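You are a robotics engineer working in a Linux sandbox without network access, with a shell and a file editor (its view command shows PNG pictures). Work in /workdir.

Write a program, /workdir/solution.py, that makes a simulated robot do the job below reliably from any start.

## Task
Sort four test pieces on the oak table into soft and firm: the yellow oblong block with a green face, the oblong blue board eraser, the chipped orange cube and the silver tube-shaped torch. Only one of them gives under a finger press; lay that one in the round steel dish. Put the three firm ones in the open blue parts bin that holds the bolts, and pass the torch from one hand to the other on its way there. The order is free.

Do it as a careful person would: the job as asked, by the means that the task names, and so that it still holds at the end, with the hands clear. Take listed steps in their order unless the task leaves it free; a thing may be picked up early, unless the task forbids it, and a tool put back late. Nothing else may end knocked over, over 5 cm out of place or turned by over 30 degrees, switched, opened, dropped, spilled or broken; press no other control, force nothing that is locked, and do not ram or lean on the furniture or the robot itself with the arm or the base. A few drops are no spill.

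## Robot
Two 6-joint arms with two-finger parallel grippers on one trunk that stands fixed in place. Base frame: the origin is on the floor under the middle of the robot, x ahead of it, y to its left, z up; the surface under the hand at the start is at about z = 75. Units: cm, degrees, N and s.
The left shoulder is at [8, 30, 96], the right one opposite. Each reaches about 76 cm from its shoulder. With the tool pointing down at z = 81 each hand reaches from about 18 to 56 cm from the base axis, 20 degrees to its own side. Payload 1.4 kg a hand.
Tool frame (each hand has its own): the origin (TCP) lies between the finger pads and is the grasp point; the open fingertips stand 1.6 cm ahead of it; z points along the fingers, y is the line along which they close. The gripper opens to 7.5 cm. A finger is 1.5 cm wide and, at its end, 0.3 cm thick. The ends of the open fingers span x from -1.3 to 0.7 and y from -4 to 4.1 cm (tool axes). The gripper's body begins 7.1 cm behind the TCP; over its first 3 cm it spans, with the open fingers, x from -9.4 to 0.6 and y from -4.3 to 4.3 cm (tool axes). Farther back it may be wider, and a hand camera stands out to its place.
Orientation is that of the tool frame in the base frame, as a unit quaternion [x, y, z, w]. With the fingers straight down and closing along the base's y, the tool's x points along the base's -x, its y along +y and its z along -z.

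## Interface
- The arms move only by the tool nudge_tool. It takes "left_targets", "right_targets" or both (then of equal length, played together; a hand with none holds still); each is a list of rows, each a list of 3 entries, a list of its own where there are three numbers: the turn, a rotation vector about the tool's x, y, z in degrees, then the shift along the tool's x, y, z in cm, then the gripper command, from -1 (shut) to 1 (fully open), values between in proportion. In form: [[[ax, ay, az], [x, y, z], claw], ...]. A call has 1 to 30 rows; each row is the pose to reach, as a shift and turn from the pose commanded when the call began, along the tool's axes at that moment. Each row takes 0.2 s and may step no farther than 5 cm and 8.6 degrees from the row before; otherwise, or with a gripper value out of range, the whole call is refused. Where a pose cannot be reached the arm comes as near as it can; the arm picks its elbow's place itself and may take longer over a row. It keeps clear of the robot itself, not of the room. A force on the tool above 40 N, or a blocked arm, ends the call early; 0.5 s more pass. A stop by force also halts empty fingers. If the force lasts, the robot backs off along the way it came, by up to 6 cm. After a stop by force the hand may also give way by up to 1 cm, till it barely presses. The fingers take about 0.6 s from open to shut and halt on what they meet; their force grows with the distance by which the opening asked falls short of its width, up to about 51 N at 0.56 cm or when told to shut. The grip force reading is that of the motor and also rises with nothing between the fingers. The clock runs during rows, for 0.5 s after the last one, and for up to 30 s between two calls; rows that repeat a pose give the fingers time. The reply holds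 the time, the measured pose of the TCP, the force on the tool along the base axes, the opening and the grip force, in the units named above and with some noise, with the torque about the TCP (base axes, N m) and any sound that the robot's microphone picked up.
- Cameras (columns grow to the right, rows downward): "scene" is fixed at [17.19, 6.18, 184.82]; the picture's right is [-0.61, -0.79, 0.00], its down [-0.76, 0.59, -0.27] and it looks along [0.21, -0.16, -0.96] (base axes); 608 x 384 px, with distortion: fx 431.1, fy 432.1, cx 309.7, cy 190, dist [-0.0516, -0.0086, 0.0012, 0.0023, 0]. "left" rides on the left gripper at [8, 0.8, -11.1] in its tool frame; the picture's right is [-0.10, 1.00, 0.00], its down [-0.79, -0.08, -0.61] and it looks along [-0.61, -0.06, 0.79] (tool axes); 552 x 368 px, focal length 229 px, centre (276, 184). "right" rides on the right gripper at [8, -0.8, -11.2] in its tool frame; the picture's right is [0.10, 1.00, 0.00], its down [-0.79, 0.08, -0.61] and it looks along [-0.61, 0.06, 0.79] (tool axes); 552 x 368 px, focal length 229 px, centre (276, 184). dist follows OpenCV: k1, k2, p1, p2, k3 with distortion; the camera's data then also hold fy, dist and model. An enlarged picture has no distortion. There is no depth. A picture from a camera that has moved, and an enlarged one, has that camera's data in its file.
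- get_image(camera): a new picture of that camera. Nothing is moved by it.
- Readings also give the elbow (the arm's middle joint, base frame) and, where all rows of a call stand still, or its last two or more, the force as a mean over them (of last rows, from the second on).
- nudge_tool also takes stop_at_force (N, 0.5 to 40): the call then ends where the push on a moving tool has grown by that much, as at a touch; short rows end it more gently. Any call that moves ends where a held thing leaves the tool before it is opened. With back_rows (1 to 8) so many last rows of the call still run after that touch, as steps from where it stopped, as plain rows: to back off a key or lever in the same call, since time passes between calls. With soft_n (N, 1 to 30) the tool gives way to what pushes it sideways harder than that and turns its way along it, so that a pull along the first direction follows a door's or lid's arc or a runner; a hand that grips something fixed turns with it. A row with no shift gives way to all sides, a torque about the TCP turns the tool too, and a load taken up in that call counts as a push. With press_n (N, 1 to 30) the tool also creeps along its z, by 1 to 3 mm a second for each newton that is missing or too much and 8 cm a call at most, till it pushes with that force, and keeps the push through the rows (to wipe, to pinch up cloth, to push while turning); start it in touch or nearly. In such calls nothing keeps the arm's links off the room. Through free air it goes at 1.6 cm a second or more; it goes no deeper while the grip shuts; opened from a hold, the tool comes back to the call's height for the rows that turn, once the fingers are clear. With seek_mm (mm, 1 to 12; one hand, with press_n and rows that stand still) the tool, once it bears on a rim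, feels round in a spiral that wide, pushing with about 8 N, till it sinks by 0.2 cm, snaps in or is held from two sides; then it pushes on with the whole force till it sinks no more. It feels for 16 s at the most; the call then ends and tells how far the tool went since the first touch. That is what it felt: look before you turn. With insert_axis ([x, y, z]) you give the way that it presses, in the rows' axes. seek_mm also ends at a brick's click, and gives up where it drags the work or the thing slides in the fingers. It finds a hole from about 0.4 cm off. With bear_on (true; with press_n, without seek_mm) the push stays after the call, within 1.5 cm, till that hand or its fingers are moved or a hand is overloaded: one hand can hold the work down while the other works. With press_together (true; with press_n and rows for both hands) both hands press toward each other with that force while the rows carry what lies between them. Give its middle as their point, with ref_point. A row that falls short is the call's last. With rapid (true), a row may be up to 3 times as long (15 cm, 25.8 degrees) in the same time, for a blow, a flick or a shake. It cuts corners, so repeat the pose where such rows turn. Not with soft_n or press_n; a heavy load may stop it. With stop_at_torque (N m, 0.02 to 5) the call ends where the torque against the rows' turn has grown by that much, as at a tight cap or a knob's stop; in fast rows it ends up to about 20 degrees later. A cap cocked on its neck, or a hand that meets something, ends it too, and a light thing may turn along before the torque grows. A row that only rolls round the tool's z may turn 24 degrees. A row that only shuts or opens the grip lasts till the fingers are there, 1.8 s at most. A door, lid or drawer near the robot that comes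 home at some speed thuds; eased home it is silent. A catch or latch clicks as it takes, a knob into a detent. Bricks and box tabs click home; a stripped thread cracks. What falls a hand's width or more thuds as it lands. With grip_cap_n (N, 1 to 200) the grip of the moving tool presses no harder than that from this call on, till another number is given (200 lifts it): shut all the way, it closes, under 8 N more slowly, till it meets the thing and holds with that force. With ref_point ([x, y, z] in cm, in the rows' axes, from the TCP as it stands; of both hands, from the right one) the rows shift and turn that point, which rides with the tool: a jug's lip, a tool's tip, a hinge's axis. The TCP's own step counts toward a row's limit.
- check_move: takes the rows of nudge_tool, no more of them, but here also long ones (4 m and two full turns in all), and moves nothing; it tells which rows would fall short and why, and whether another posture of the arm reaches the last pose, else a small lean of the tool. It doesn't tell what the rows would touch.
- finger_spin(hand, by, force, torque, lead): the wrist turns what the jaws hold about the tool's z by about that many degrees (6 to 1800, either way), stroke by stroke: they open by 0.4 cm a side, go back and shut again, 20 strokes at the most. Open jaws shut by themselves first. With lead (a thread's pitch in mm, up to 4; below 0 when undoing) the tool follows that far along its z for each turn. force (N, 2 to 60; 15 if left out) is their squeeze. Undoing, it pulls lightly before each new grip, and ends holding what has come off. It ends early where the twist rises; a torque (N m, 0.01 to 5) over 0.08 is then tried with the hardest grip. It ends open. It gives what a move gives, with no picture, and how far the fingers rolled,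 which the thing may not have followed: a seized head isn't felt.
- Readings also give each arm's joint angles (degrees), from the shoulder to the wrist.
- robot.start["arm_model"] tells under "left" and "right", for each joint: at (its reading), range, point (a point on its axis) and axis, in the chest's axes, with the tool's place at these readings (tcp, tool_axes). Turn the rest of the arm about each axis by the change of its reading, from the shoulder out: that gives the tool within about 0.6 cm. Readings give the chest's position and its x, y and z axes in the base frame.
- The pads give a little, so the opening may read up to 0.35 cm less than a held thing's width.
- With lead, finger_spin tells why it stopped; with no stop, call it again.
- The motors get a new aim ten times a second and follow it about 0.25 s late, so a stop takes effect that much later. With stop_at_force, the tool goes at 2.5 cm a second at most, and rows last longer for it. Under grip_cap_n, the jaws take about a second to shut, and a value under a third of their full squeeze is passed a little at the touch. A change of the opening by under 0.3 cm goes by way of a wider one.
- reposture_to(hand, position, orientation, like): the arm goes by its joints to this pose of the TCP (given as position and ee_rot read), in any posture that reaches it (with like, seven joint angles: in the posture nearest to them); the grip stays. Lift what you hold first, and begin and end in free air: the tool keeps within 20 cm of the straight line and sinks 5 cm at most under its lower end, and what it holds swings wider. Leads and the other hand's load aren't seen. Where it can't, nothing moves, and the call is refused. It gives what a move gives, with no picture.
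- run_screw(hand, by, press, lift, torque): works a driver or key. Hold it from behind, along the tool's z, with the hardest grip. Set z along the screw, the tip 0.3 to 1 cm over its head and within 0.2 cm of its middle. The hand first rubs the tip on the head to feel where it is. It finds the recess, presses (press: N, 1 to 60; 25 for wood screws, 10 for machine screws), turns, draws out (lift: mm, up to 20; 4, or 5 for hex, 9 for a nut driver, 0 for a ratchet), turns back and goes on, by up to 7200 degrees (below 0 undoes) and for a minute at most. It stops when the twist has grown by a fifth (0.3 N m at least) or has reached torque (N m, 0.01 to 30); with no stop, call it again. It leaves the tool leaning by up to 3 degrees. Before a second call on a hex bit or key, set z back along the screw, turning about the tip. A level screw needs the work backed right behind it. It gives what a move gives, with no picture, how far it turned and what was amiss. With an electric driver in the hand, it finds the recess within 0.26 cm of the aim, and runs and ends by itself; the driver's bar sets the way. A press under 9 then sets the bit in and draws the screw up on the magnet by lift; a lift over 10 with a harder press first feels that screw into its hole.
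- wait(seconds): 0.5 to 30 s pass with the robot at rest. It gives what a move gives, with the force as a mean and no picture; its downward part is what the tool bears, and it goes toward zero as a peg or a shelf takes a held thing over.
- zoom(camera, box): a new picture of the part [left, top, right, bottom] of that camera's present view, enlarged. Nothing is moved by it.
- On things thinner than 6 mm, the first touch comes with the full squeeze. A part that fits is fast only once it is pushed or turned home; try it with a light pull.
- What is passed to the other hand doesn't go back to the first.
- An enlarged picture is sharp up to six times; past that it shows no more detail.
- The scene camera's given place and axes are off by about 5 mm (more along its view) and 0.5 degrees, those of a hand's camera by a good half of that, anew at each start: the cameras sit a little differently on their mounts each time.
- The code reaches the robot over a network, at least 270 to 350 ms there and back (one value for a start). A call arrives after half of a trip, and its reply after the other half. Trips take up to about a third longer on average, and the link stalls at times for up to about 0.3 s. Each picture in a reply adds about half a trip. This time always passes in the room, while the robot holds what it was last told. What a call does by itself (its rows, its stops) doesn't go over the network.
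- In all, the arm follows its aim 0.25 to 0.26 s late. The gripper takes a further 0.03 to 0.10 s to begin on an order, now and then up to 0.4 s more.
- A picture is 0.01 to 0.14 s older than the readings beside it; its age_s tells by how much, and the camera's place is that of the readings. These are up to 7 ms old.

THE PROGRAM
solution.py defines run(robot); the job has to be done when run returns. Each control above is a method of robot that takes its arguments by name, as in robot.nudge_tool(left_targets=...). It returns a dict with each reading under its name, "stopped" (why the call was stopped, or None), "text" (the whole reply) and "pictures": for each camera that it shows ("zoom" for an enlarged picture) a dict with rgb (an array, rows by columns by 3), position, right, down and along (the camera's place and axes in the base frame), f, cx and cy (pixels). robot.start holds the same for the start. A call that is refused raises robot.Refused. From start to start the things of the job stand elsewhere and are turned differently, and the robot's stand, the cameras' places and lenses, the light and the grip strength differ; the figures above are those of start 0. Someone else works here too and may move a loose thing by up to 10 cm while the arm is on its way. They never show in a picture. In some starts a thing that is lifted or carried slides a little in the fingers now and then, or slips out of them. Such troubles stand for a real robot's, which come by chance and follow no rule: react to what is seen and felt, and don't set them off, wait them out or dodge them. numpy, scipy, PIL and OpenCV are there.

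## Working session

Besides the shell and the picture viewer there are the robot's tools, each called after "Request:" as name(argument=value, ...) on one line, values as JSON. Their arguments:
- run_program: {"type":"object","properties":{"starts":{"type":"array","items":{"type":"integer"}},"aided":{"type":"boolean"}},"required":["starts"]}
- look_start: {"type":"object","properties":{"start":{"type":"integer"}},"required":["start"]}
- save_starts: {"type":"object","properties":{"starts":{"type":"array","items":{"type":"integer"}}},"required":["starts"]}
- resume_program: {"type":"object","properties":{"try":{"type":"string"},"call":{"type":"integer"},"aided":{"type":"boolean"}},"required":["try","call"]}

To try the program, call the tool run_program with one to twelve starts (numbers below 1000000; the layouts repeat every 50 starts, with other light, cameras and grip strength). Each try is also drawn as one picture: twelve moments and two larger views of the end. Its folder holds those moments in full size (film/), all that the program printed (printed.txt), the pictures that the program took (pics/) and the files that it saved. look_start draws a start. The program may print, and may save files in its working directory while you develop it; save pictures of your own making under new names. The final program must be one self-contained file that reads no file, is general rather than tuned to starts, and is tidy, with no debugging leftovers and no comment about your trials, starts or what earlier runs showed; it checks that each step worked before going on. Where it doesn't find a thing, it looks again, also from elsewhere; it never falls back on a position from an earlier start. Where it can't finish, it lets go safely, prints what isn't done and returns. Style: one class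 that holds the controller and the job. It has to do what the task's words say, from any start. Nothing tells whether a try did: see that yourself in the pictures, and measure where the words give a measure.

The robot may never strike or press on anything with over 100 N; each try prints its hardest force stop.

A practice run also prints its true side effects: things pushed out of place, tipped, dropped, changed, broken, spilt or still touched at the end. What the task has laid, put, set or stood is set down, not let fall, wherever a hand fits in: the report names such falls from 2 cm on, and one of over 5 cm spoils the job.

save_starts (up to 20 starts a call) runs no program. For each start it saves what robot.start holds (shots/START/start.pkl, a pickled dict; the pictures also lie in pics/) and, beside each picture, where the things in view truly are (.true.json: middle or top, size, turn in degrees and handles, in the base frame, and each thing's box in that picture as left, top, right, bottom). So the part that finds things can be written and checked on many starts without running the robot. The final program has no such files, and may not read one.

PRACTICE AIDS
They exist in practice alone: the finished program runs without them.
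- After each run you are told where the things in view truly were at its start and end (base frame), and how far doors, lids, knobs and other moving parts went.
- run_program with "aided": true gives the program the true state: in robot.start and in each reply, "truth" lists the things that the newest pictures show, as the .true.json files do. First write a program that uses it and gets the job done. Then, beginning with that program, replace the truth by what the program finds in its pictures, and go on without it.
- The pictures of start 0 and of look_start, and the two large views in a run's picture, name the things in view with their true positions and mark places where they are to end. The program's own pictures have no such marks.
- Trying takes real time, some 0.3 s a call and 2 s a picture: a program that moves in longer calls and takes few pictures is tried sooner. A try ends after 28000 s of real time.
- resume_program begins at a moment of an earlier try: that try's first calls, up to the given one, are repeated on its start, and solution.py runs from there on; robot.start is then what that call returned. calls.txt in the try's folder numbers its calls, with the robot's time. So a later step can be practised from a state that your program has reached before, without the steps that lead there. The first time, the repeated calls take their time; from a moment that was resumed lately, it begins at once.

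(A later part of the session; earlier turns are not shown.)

```bash
cd /workdir/dev; wc -l sorter.py; diff sorter_v5.py sorter.py
```

```text
1343 sorter.py
36c36
< SOFT_GIVE = 0.4
---
> PRESS_DEPTH, SOFT_GIVE = 1.5, 0.5
139a140
>         self.regrips = Counter()   # by name: how often it was put back for a better grip
161c162
<             tips={-1: [], 1: []}, opening=FULL_OPENING, halted=False, piece=None, grip=None)
---
>             tips={-1: [], 1: []}, opening=FULL_OPENING, shut=False, halted=False, piece=None, grip=None)
1007c1008
<             if arm.piece and self.width(arm) < 1.0:
---
>             if arm.piece and (self.width(arm) < 1.0 or self.readings[arm.name + "_finger_force"] < 1.5):
1074c1075,1076
<         """Goes down toward a goal, and past it, until something bears the hand."""
---
>         """Goes down toward a goal, and past it, until something bears the hand; then eases off."""
>         free_lag = arm.lag
1081a1084,1087
>             if height > 1:
>                 free_lag = arm.lag
>         arm.lag = free_lag
>         self.glide(arm, shift(z=-0.3) @ self.true_pose(arm), 0.6)
1096c1102
<         arm.opening, arm.piece = opening, None
---
>         arm.opening, arm.shut, arm.piece = opening, False, None
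1099,1100c1105,1106
<     def squeeze(self, arm, force, rows=1):
<         arm.opening = 0.0
---
>     def squeeze(self, arm, force, opening=0.0, rows=1):
>         arm.opening, arm.shut = opening, True
1130,1135c1136
<         light = self.squeeze(arm, LIGHT_PRESS)
<         hard = self.squeeze(arm, HARD_PRESS, 5)
<         if not -1.6 < light - self.grip_width(piece) < 1.6 or hard < 1.5:
<             raise RuntimeError(f"the fingers did not close well on the {piece.name}")
<         soft = self.soft[piece.name] = min(light, self.grip_width(piece)) - hard > SOFT_GIVE
<         self.squeeze(arm, LIGHT_PRESS if soft else FULL_PRESS)
---
>         self.press(arm, piece)
1140a1142,1152
>     def press(self, arm, piece):
>         """Closes the fingers on a piece and notes whether it gives; a firm one is gripped hard."""
>         light = self.squeeze(arm, LIGHT_PRESS)
>         touch = min(light, self.grip_width(piece))
>         hard = self.squeeze(arm, HARD_PRESS, touch - PRESS_DEPTH, 8)
>         if abs(light - self.grip_width(piece)) > 1.6 or hard < 1.6:
>             raise RuntimeError(f"the fingers did not close well on the {piece.name}")
>         self.soft[piece.name] = touch - hard > SOFT_GIVE
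>         if not self.soft[piece.name]:
>             self.squeeze(arm, FULL_PRESS)
> 
1274c1286,1288
<         if not direct or self.distance(piece, self.true_pose(arm)[:3, 3]) > 0.4:
---
>         hangs = self.distance(piece, self.true_pose(arm)[:3, 3]) > 0.4 + 0.4 * self.regrips[piece.name]
>         self.regrips[piece.name] += hangs
>         if hangs or not direct:
1284c1298
<             if not arm.piece and arm.opening < 1:
---
>             if arm.shut and not arm.piece:
```

```bash
cd /workdir/dev; sed -n 1,460p sorter.py
```

```text
"""Sorts four test pieces into soft (steel dish) and firm (blue parts bin).

The scene camera maps the table and the things on it. A hand finds its true pose on that map
by matching the wood grain in its own picture. Every piece is squeezed between the fingers to
tell soft from firm, and the torch changes hands on its way to the bin.

Poses are 4 x 4 matrices, or stacks of them. Units are cm, degrees and N.
"""
from collections import Counter
from types import SimpleNamespace as Record

import cv2
import numpy as np
from scipy.spatial.distance import cdist
from scipy.spatial.transform import Rotation

TABLE = 75.0
PIECES = ("sponge", "cube", "torch", "eraser")
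SIZES = {"sponge": (9.6, 6.6, 3.2), "cube": (3.0, 3.0, 3.0), "torch": (16.7, 4.4, 4.4),
         "eraser": (11.2, 5.0, 3.0), "bin": (20.0, 14.0, 9.0), "dish": (14.8, 14.8, 4.2)}
CORNER_RADIUS = {"sponge": 0.9, "cube": 0.05, "eraser": 0.7, "dish": 7.4}
TORCH_PROFILE = np.array([(-8.35, 1.5), (2.4, 1.5), (4.1, 2.2), (8.35, 2.2)])  # along, radius
TORCH_REST = (1.94, -3.0)  # height of the middle and pitch when it lies on head and tail
FLOORS = {"bin": 0.3, "dish": 1.4}
BOLT_HEIGHT = 1.5
CLUTTER_HEIGHT = 8.0
SLOTS = {"cube": (-7.2, -1.5), "torch": (0.0, 4.0), "eraser": (1.0, -1.0), "sponge": (1.0, -1.0)}

FULL_OPENING = 7.5
FINGERTIP = (0.4, 0.22, 1.6)  # tool x, offset from the pad, tool z
FINGER_OUTLINE = np.array([  # tool x, tool z, thickness
    (0.6, -6.3, 2.8), (0.6, -5.0, 2.8), (0.6, -2.5, 1.5), (0.6, 1.6, 0.3), (-0.7, 1.6, 0.3),
    (-5.3, -2.9, 1.6), (-7.2, -4.0, 2.2), (-9.4, -4.6, 2.4), (-9.4, -6.3, 2.6), (0.6, -4.6, 2.6)])
SHELF = ((2.0, 0.0, 82.0), (14.0, 42.0, 3.5))  # the robot's own: middle, half size
LIGHT_PRESS, HARD_PRESS, FULL_PRESS = 4, 14, 200
PRESS_DEPTH, SOFT_GIVE = 1.5, 0.5
TORCH_SAG = 2.0
HAND_DRIFT = (0.7, 0.7, 0.6, 2.0, 2.0, 2.0)  # how much a hand's error may change between looks
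ATTEMPTS = 30

MAP_ORIGIN, MAP_SIZE, MAP_CELL = np.array([10.0, -65.0]), np.array([85.0, 130.0]), 0.125
FLOOR_CELL = 0.1
FLOOR_GRID = np.moveaxis(np.mgrid[-9:9:FLOOR_CELL, -6:6:FLOOR_CELL], 0, -1)


def shift(x=0.0, y=0.0, z=0.0):
    offset = np.stack(np.broadcast_arrays(x, y, z), -1)
    pose = np.tile(np.eye(4), offset.shape[:-1] + (1, 1))
    pose[..., :3, 3] = offset
    return pose


def turn(axis, degrees):
    angle = np.radians(degrees)
    i, j = {"x": (1, 2), "y": (2, 0), "z": (0, 1)}[axis]
    pose = np.tile(np.eye(4), np.shape(angle) + (1, 1))
    pose[..., i, i] = pose[..., j, j] = np.cos(angle)
    pose[..., j, i], pose[..., i, j] = np.sin(angle), -np.sin(angle)
    return pose


def frame(axes, origin):
    pose = shift(*origin)
    pose[:3, :3] = axes
    return pose


def pointing_down(lean):
    """The tool pointing down, with its fingers swung forward by `lean`."""
    return turn("y", 180.0 - np.asarray(lean))


def transform(pose, points):
    return points @ np.swapaxes(pose[..., :3, :3], -1, -2) + pose[..., None, :3, 3]


def heading(pose):
    return np.degrees(np.arctan2(pose[1, 0], pose[0, 0]))


def difference(pose, origin):
    """Shift and rotation vector, along the base axes, that lead from `origin` to `pose`."""
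    spin = Rotation.from_matrix(pose[..., :3, :3] @ np.swapaxes(origin[..., :3, :3], -1, -2))
    return np.concatenate([pose[..., :3, 3] - origin[..., :3, 3], spin.as_rotvec(degrees=True)], -1)


def displaced(pose, change):
    """The pose after a shift and a turn about its own origin; the reverse of `difference`."""
    result = shift(*np.moveaxis(pose[..., :3, 3] + change[..., :3], -1, 0))
    spin = Rotation.from_rotvec(change[..., 3:], degrees=True)
    result[..., :3, :3] = spin.as_matrix() @ pose[..., :3, :3]
    return result


def separation(pose, other):
    """How far two poses are apart, with ten degrees counting as a centimetre."""
    return np.linalg.norm(difference(pose, other) / (1, 1, 1, 10, 10, 10), axis=-1)


def at_pose(thing, pose):
    return Record(**dict(vars(thing), pose=pose))


def line(start, end, count=12):
    return displaced(start, np.linspace(0, 1, count)[:, None] * difference(end, start))


def combinations(*values):
    return [grid.ravel().astype(float) for grid in np.meshgrid(*values, indexing="ij")]


def box_distance(points, half):
    excess = np.abs(points) - half
    return np.linalg.norm(np.maximum(excess, 0), axis=-1) + np.minimum(excess.max(-1), 0)


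def blurred(layer, sigma):
    return cv2.GaussianBlur(layer, (0, 0), sigma)


def grown(layer, radius):
    return cv2.dilate(layer, cv2.getStructuringElement(cv2.MORPH_ELLIPSE, (2 * round(radius) + 1,) * 2))


def shortfall(value, wanted, least):
    """A cost that is 0 from `wanted` up, 1 at `least` and infinite below that."""
    return np.where(value < least, np.inf, (np.maximum(wanted - value, 0) / (wanted - least)) ** 2)


class Sorter:
    """The controller and the job. A step that does not work out raises RuntimeError."""

    def __init__(self, robot):
        self.robot = robot
        self.readings = robot.start
        self.arms = [self.make_arm(name) for name in ("left", "right")]
        self.things = {}           # by name: size, pose and the container it lies in
        self.soft = {}             # by name: whether it gave under the fingers
        self.setbacks = Counter()  # by name: how often laying it down has failed
        self.regrips = Counter()   # by name: how often it was put back for a better grip
        self.leeway = 0.0          # clearance waived when nothing can be done otherwise
        self.torch_taker = None
        self.scene = self.grain = self.bare = self.top = self.edge = self.bolts = None
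        self.clutter = np.full((1, 1), CLUTTER_HEIGHT)

    # ---------------------------------------------------------------- kinematics

    def make_arm(self, name):
        model = self.robot.start["arm_model"][name]
        chest = np.array(self.robot.start["chest position"])
        points, axes = np.array(model["point"]) + chest, np.array(model["axis"])
        tool = frame(model["tool_axes"], model["tcp"] + chest)
        wrist = points[6] + axes[6] * ((points[5] - points[6]) @ axes[6])
        arm = Record(
            name=name, side=np.sign(points[0, 1]), base=np.append(points[0, :2], points[1, 2]),
            shoulder=np.linalg.norm((points[1] - points[0])[:2]),
            links=np.linalg.norm(np.diff([points[1], points[3], points[4], wrist], axis=0), axis=1),
            wrist=(wrist - tool[:3, 3]) @ tool[:3, :3],
            aim=self.read_pose(name),  # the pose last commanded
            lag=np.zeros(6),           # from the pose read to the pose commanded
            error=np.zeros(6),         # from the pose read to the true pose on the map
            tips={-1: [], 1: []}, opening=FULL_OPENING, shut=False, halted=False, piece=None, grip=None)
        joints = [0, 1, 3, 4, 5, 6]
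        ranges, now = np.array(model["range"])[joints], np.array(model["at"])[joints]
        arm.limits = ranges - ranges.mean(1, keepdims=True)
        arm.limits[1:4] = (ranges + (self.joint_angles(arm, tool)[0] - now)[:, None])[1:4]
        arm.rest = (shift(*arm.base) @ turn("z", 65 * arm.side) @ shift(27, 0, 3)
                    @ pointing_down(12))
        return arm

    @staticmethod
    def joint_angles(arm, pose):
        """Angles for a pose, or for the nearest one in reach, and the reach left over."""
        upper, fore, last = arm.links
        wrist = pose[..., :3, :3] @ arm.wrist + pose[..., :3, 3] - arm.base
        swing = np.arctan2(wrist[..., 1], wrist[..., 0])
        axes = turn("z", -np.degrees(swing)) @ pose
        pitch = np.arctan2(axes[..., 0, 2], axes[..., 2, 2]) % (2 * np.pi)
        yaw = -np.arcsin(np.clip(axes[..., 1, 2], -1, 1))
        roll = np.arctan2(axes[..., 1, 0], axes[..., 1, 1])
        out = np.hypot(wrist[..., 0], wrist[..., 1]) - arm.shoulder - last * np.sin(pitch)
        up = wrist[..., 2] - last * np.cos(pitch)
        span = np.hypot(out, up)
        elbow = np.arccos(np.clip((span**2 - upper**2 - fore**2) / (2 * upper * fore), -1, 0.93))
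        lift = np.arctan2(out, up) - np.arctan2(fore * np.sin(elbow), upper + fore * np.cos(elbow))
        angles = np.stack([swing, lift, elbow, pitch - lift - elbow, yaw, roll], -1)
        return np.degrees(angles), upper + fore - span

    @staticmethod
    def chain(arm, angles):
        """Poses of the shoulder, the ends of the three links and the tool."""
        swing, lift, elbow, pitch, yaw, roll = np.moveaxis(angles, -1, 0)
        poses = [shift(*arm.base) @ turn("z", swing) @ shift(arm.shoulder)]
        for angle, length in zip((lift, elbow, pitch), arm.links):
            poses.append(poses[-1] @ turn("y", angle) @ shift(z=length))
        return poses + [poses[-1] @ turn("x", yaw) @ turn("z", roll) @ shift(*-arm.wrist)]

    def within_reach(self, arm, poses):
        angles = self.joint_angles(arm, poses)[0]
        return self.chain(arm, np.clip(angles, arm.limits[:, 0] + 2, arm.limits[:, 1] - 2))[-1]

    def strain(self, arm, poses):
        """Cost of coming near a joint's stop or the end of the reach."""
        angles, spare = self.joint_angles(arm, displaced(poses, -arm.error))
        room = np.minimum(angles - arm.limits[:, 0], arm.limits[:, 1] - angles).min(-1)
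        return 3 * shortfall(room, 12, 4) + 3 * shortfall(spare, 4, 1.4 - 0.7 * self.leeway)

    def read_pose(self, name):
        axes = Rotation.from_quat(self.readings[name + "_ee_rot"]).as_matrix()
        return frame(axes, self.readings[name + "_position"])

    def true_pose(self, arm):
        return displaced(self.read_pose(arm.name), arm.error)

    def aimed_pose(self, arm):
        return displaced(displaced(arm.aim, -arm.lag), arm.error)

    def width(self, arm):
        return self.readings[arm.name + "_gripper_width"]

    def other(self, arm):
        return self.arms[arm is self.arms[0]]

    # ---------------------------------------------------------------- shapes

    @staticmethod
    def parts(thing):
        """Corner points of the convex parts of a thing, about its middle."""
        half = np.array(thing.size) / 2
        angle = np.radians(np.arange(7.5, 360, 15))
        circle = np.stack([np.cos(angle), np.sin(angle)], 1)
        if thing.name == "torch":
            rings = [np.insert(radius * circle, 0, along, 1) for along, radius in TORCH_PROFILE]
            return [np.vstack(rings[:2]), np.vstack(rings[1:])]
        if thing.name == "bin":
            wall = [(-1, -1), (-1, 0), (-0.5, 1), (1, 1), (1, -1)]
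            lip = [(-0.5, 0.9), (-0.5, 1), (1, 1), (1, 0.9)]
            return [half * [(x, y, z) for x, z in outline for y in (-across, across)]
                    for outline, across in ((wall, 1), (lip, 1.07))]
        radius = CORNER_RADIUS[thing.name]
        outline = radius * circle + np.sign(circle) * (half[:2] - radius)
        levels = [half[2]] if thing.name == "dish" else [half[2], -half[2]]
        return [np.vstack([np.insert(outline, 2, level, 1) for level in levels])]

    @staticmethod
    def piece_balls(piece):
        """Balls (x, y, z, radius) that outline a piece."""
        if piece.name == "torch":
            along, angle = combinations(np.linspace(-8.35, 8.35, 13), np.radians(range(0, 360, 45)))
            radius = np.interp(along, *TORCH_PROFILE.T)
            return np.stack([along, radius * np.cos(angle), radius * np.sin(angle), 0 * along], 1)
        half = np.array(piece.size) / 2 - 0.3
        grid = combinations(*[np.linspace(-h, h, int(1.6 * h) + 2) for h in half[:2]],
                            [-half[2], half[2]])
        return np.insert(np.stack(grid, 1), 3, 0.3, 1)

    @staticmethod
    def hand_parts(opening):
        """Balls (x, y, z, radius) that outline each finger, the body, the camera and the wrist."""
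        x, z, thickness = np.vstack([
            np.linspace(a, b, int(np.linalg.norm(b - a) / 1.1) + 1, endpoint=False)
            for a, b in zip(FINGER_OUTLINE, FINGER_OUTLINE[1:])]).T
        fingers = [np.vstack([np.stack([x, side * (opening / 2 + face * thickness), z, 0 * x], 1)
                              for face in (0, 1)]) for side in (-1, 1)]
        body = combinations(np.linspace(-8.6, -0.2, 6), np.linspace(-3.5, 3.5, 4), -7.1, 1.3)
        camera = [(x, 0, -11.6, 1.0) for x in np.arange(0, 8, 1.2)] + [(8.6, 0, -11.8, 2.0)]
        wrist = [(-4.4, 0, -11, 3.2), (-4.4, 0, -17, 5.0)]
        return fingers + [np.stack(body, 1), np.array(camera), np.array(wrist)]

    def hand_balls(self, opening):
        return np.vstack(self.hand_parts(opening))

    @staticmethod
    def grip_width(piece):
        return 2 * TORCH_PROFILE[0, 1] if piece.name == "torch" else piece.size[1]

    @staticmethod
    def distance(thing, points):
        """Distance from points to a thing; the bin and the dish are hollow."""
        local = (points - thing.pose[:3, 3]) @ thing.pose[:3, :3]
        x, y, z = np.moveaxis(local, -1, 0)
        half = np.array(thing.size) / 2
        if thing.name == "torch":
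            gaps = np.abs(x) - half[0], np.hypot(y, z) - np.interp(x, *TORCH_PROFILE.T)
        elif thing.name == "bin":
            outside = np.maximum(np.abs(x) - half[0], np.abs(y) - half[1] - 0.5 * (z > 3))
            slope = 0.74 * (z - 0.9 * np.maximum(x + half[0], 0))
            front = np.hypot(np.maximum(np.abs(x + half[0] - 0.15) - 0.2, 0), np.maximum(z, 0))
            inside = np.minimum(half[0] - x, half[1] - np.abs(y)) - 0.35
            gaps = np.maximum(inside, outside), np.maximum(z - half[2], slope)
            return np.minimum(np.hypot(*np.maximum(gaps, 0)), np.maximum(front, outside))
        elif thing.name == "dish":
            radius = np.hypot(x, y)
            wall = np.interp(z, (-1, half[2]), (6.1, 6.9))
            gaps = np.maximum(wall - radius, radius - half[0]), z - half[2]
        else:
            return box_distance(local, half)
        return np.hypot(*np.maximum(gaps, 0))

    def clearance(self, poses, balls, ignore=None):
        """For each pose, the least gap between the balls and what is on or at the table."""
        points = transform(poses, balls[:, :3])
        gap = points[..., 2] - TABLE - self.on_map(self.clutter, points) + 0.8
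        gap = np.minimum(gap, box_distance(points - SHELF[0], SHELF[1]) - 1.5)
        for arm in self.arms:
            gap = np.minimum(gap, np.linalg.norm(points[..., :2] - arm.base[:2], axis=-1) - 7.5)
        for thing in self.things.values():
            if thing.name != ignore:
                gap = np.minimum(gap, self.distance(thing, points))
        return (gap - balls[:, 3]).min(-1)

    @staticmethod
    def on_map(layer, points):
        cells = np.clip((points[..., :2] - MAP_ORIGIN) / MAP_CELL, 0, np.array(layer.shape) - 1)
        return layer[cells[..., 0].astype(int), cells[..., 1].astype(int)]

    # ---------------------------------------------------------------- pictures

    @staticmethod
    def make_view(picture):
        """A picture with its camera and with a mask for each colour, balanced on the oak."""
        smooth = cv2.GaussianBlur(picture["rgb"].astype(np.float32), (0, 0), 0.8) + 8
        red, green, blue = np.moveaxis(np.log(smooth), -1, 0)
        u, v, light = red - green, blue - green, smooth[..., 1] / 185
        oak = (u > 0.03) & (u < 0.45) & (v > -0.75) & (v < -0.2) & (light > 0.55)
        if oak.mean() > 0.03:
            u, v = u - np.median(u[oak]) + 0.23, v - np.median(v[oak]) - 0.42
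            light = light / np.median(light[oak])
        tint = v + 1.6 * u
        grey = (v > -0.27) & (v < 0.06) & (np.abs(tint) < 0.2)
        colours = {
            "oak": (v < -0.3) & (u < 0.38) & (np.abs(tint + 0.04) < 0.15) & (light > 0.3),
            "sponge": (tint < -0.24) & (v < -0.18) & (v > -1.1),
            "cube": (u > 0.39) & (v < -0.5) & (np.abs(tint - 0.08) < 0.25),
            "eraser": (v > 0.04) & (v < 0.34) & (u < -0.08) & (u + v < 0.09),
            "bin": (v > 0.34) | (v > 0.04) & (u < 0.15) & (u + v >= 0.09),
            "torch": grey & (light > 0.42),
            "dish": grey,
            "dark": (light < 0.58) & (v > -0.42) & (v < 0.1) & (np.abs(tint) < 0.25)}
        axes = Rotation.from_matrix([picture[key] for key in ("right", "down", "along")]).as_matrix().T
        lens = np.array([[picture["f"], 0, picture["cx"] - 0.5],
                         [0, picture["f"], picture["cy"] - 0.5], [0, 0, 1]])
        return Record(pose=frame(axes, picture["position"]), lens=lens, colours=colours,
                      rgb=smooth, valid=picture["rgb"].any(-1), registered=False)

    @staticmethod
    def project(view, points):
        local = (points - view.pose[:3, 3]) @ view.pose[:3, :3]
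        return local[..., :2] / np.maximum(local[..., 2:], 1.0) * view.lens[0, 0] + view.lens[:2, 2]

    @staticmethod
    def from_above(view, layer, height, cell=MAP_CELL):
        """A layer of a picture laid on the map, as if all of it lay at the given height."""
        corner = np.append(MAP_ORIGIN, height) - view.pose[:3, 3]
        plane = np.stack([(0, cell, 0), (cell, 0, 0), corner], 1)
        rows, columns = np.indices(layer.shape)
        rays = np.stack([columns, rows, np.ones_like(rows)], -1) @ np.linalg.inv(view.lens).T
        sink = -(rays @ view.pose[2, :3]) / np.linalg.norm(rays, axis=-1)
        sharp = sink > np.sqrt(abs(corner[2]) / view.lens[0, 0] / 0.45)
        return cv2.warpPerspective(
            np.float32(layer * (view.valid & sharp)), view.lens @ view.pose[:3, :3].T @ plane,
            tuple(int(side / cell) for side in MAP_SIZE[::-1]),
            flags=cv2.INTER_LINEAR | cv2.WARP_INVERSE_MAP)

    def blank_arms(self, view):
        """Marks as unknown what the arms hide in a view from the scene camera."""
        octagon = turn("z", np.arange(0, 360, 45))[:, None, :3, 0] @ view.pose[:3, :3].T
        for arm in self.arms:
            tool = self.true_pose(arm)
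            parts = [(transform(tool, part[:, :3]), part[:, 3:] + 0.4)
                     for part in self.hand_parts(self.width(arm))]
            joints = self.chain(arm, self.joint_angles(arm, self.read_pose(arm.name))[0])
            parts += [(np.array([a[:3, 3], b[:3, 3]]), 5.3) for a, b in zip(joints, joints[1:4])]
            parts += [(transform(joints[3], np.array([(0, 0, 0), (-6, 0, 0)])), 4.2)]
            view.valid &= self.paint(view.valid.shape, [
                self.project(view, np.vstack(points + octagon * radii)) for points, radii in parts]) == 0
        return view

    def scene_view(self):
        """The scene camera's picture at twice its size, put together from four enlargements."""
        whole = self.robot.start["pictures"]["scene"]
        height, width = whole["rgb"].shape[:2]
        joined = dict(whole, f=2 * whole["f"], cx=2 * whole["cx"], cy=2 * whole["cy"],
                      rgb=np.zeros((2 * height, 2 * width, 3), np.float32))
        for left, top in zip(*combinations((0, 0.47), (0, 0.47))):
            box = np.array([left, top, left + 0.53, top + 0.53]) * [width, height, width, height]
            tile = self.robot.zoom(camera="scene", box=box.astype(int).tolist())["pictures"]["zoom"]
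            scale = joined["f"] / tile["f"]
            x, y = (joined[key] - 0.5 - scale * (tile[key] - 0.5) for key in ("cx", "cy"))
            part = cv2.warpAffine(np.float32(tile["rgb"]), np.array([[scale, 0, x], [0, scale, y]]),
                                  (2 * width, 2 * height), borderValue=(-1e6,) * 3)
            filled = part[..., 1] >= 0
            shared = filled & joined["rgb"].any(-1)
            gain = (joined["rgb"][shared, 1].sum() + 1) / (part[shared, 1].sum() + 1)
            joined["rgb"][filled] = gain * part[filled]
        return self.make_view(joined)

    def hand_view(self, arm, reply=None):
        """A picture from a hand's camera, which also tells where that hand truly is."""
        if reply is None:
            self.come_to_rest(arm)
            reply = self.robot.get_image(camera=arm.name)
        view, tool = self.make_view(reply["pictures"][arm.name]), self.read_pose(arm.name)
        view.pose = np.linalg.inv(tool) @ view.pose
        self.correct_mount(arm, view)
        self.blank_hand(arm, view)
        self.register(arm, view, tool)
        return view

    def blank_hand(self, arm, view):
        """Marks as unknown what a hand hides from its camera; fingers hide no firm piece they hold."""
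        parts = [part[:, :3] for part in self.hand_parts(self.width(arm))[:3]]
        parts[2] = np.vstack([part[part[:, 2] < -5.5] for part in parts])
        in_front = parts[2:] if arm.piece and not self.soft[arm.piece.name] else parts
        hidden = self.paint(view.valid.shape, [self.project(view, part) for part in in_front])
        view.valid &= cv2.dilate(hidden, np.ones((5, 5), np.uint8)) == 0

    def correct_mount(self, arm, view):
        """Moves the camera, given in the tool's frame, so that the fingertips line up."""
        normal, moment = 0.02 * np.eye(3), np.zeros(3)
        for side, sightings in arm.tips.items():
            tip = np.array([FINGERTIP[0], side * (self.width(arm) / 2 + FINGERTIP[1]), FINGERTIP[2]])
            if arm.piece is None and self.width(arm) > 4:
                wedge = np.array([(-1, 0), (1, 0), (13, 16), (-4, 16), (-4, 8)]) * (side, 1) + (14, 8)
                left, top = self.project(view, tip).astype(int) - (28, 22)
                area = np.float32(view.colours["dark"][top:top + 52, left:left + 57])
                match = cv2.matchTemplate(area, np.float32(self.paint((24, 29), [wedge])),
                                          cv2.TM_CCOEFF_NORMED)
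                _, score, _, (x, y) = cv2.minMaxLoc(match)
                if score > 0.85:
                    ray = view.pose[:3, :3] @ np.linalg.solve(view.lens, (left + x + 14, top + y + 8, 1))
                    across = np.eye(3) - np.outer(ray, ray) / (ray @ ray)
                    sightings.append(np.vstack([across, across @ (tip - view.pose[:3, 3])]))
            if sightings:
                mean = np.mean(sightings, 0)
                normal, moment = normal + mean[:3], moment + mean[3]
        view.pose[:3, 3] += np.linalg.solve(normal, moment)

    def wood_grain(self, view):
        """The fine pattern of the table top on the map, and where it can be seen."""
        oak = np.uint8(self.from_above(view, view.colours["oak"], TABLE) > 0.5)
        oak = np.float32(cv2.erode(cv2.medianBlur(oak, 5), np.ones((11, 11), np.uint8)))
        shade = self.from_above(view, np.log(view.rgb[..., 1:]).sum(-1), TABLE) * oak
        fine, coarse = (cv2.GaussianBlur(shade, (0, 0), sigma)
                        / (cv2.GaussianBlur(oak, (0, 0), sigma) + 1e-6) for sigma in (0.8, 4))
        return np.clip(fine - coarse, -0.04, 0.04) * oak, oak

    def match_grain(self, view, search, half=20):
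        """Table points in a view, their offsets on the map, and how sure each is along x and y."""
        grain, oak = self.wood_grain(view)
        shared = cv2.blur(oak * self.bare, (2 * half + 1,) * 2)
        wide, matches = half + search, []
        pitch = int(np.clip(np.sqrt((shared > 0.4).sum() / 120), 10, 30))
        remote = (np.mgrid[-search:search + 1, -search:search + 1] ** 2).sum(0) / search**2
        for i, j in np.argwhere(shared[wide:-wide:pitch, wide:-wide:pitch] > 0.4) * pitch + wide:
            match = cv2.matchTemplate(
                self.grain[i - wide:i + wide + 1, j - wide:j + wide + 1],
                grain[i - half:i + half + 1, j - half:j + half + 1], cv2.TM_CCOEFF_NORMED)
            _, score, _, (b, a) = cv2.minMaxLoc(match - 0.04 * remote)
            if score > 0.4 and 1 < min(a, b) and max(a, b) < 2 * search - 1:
```

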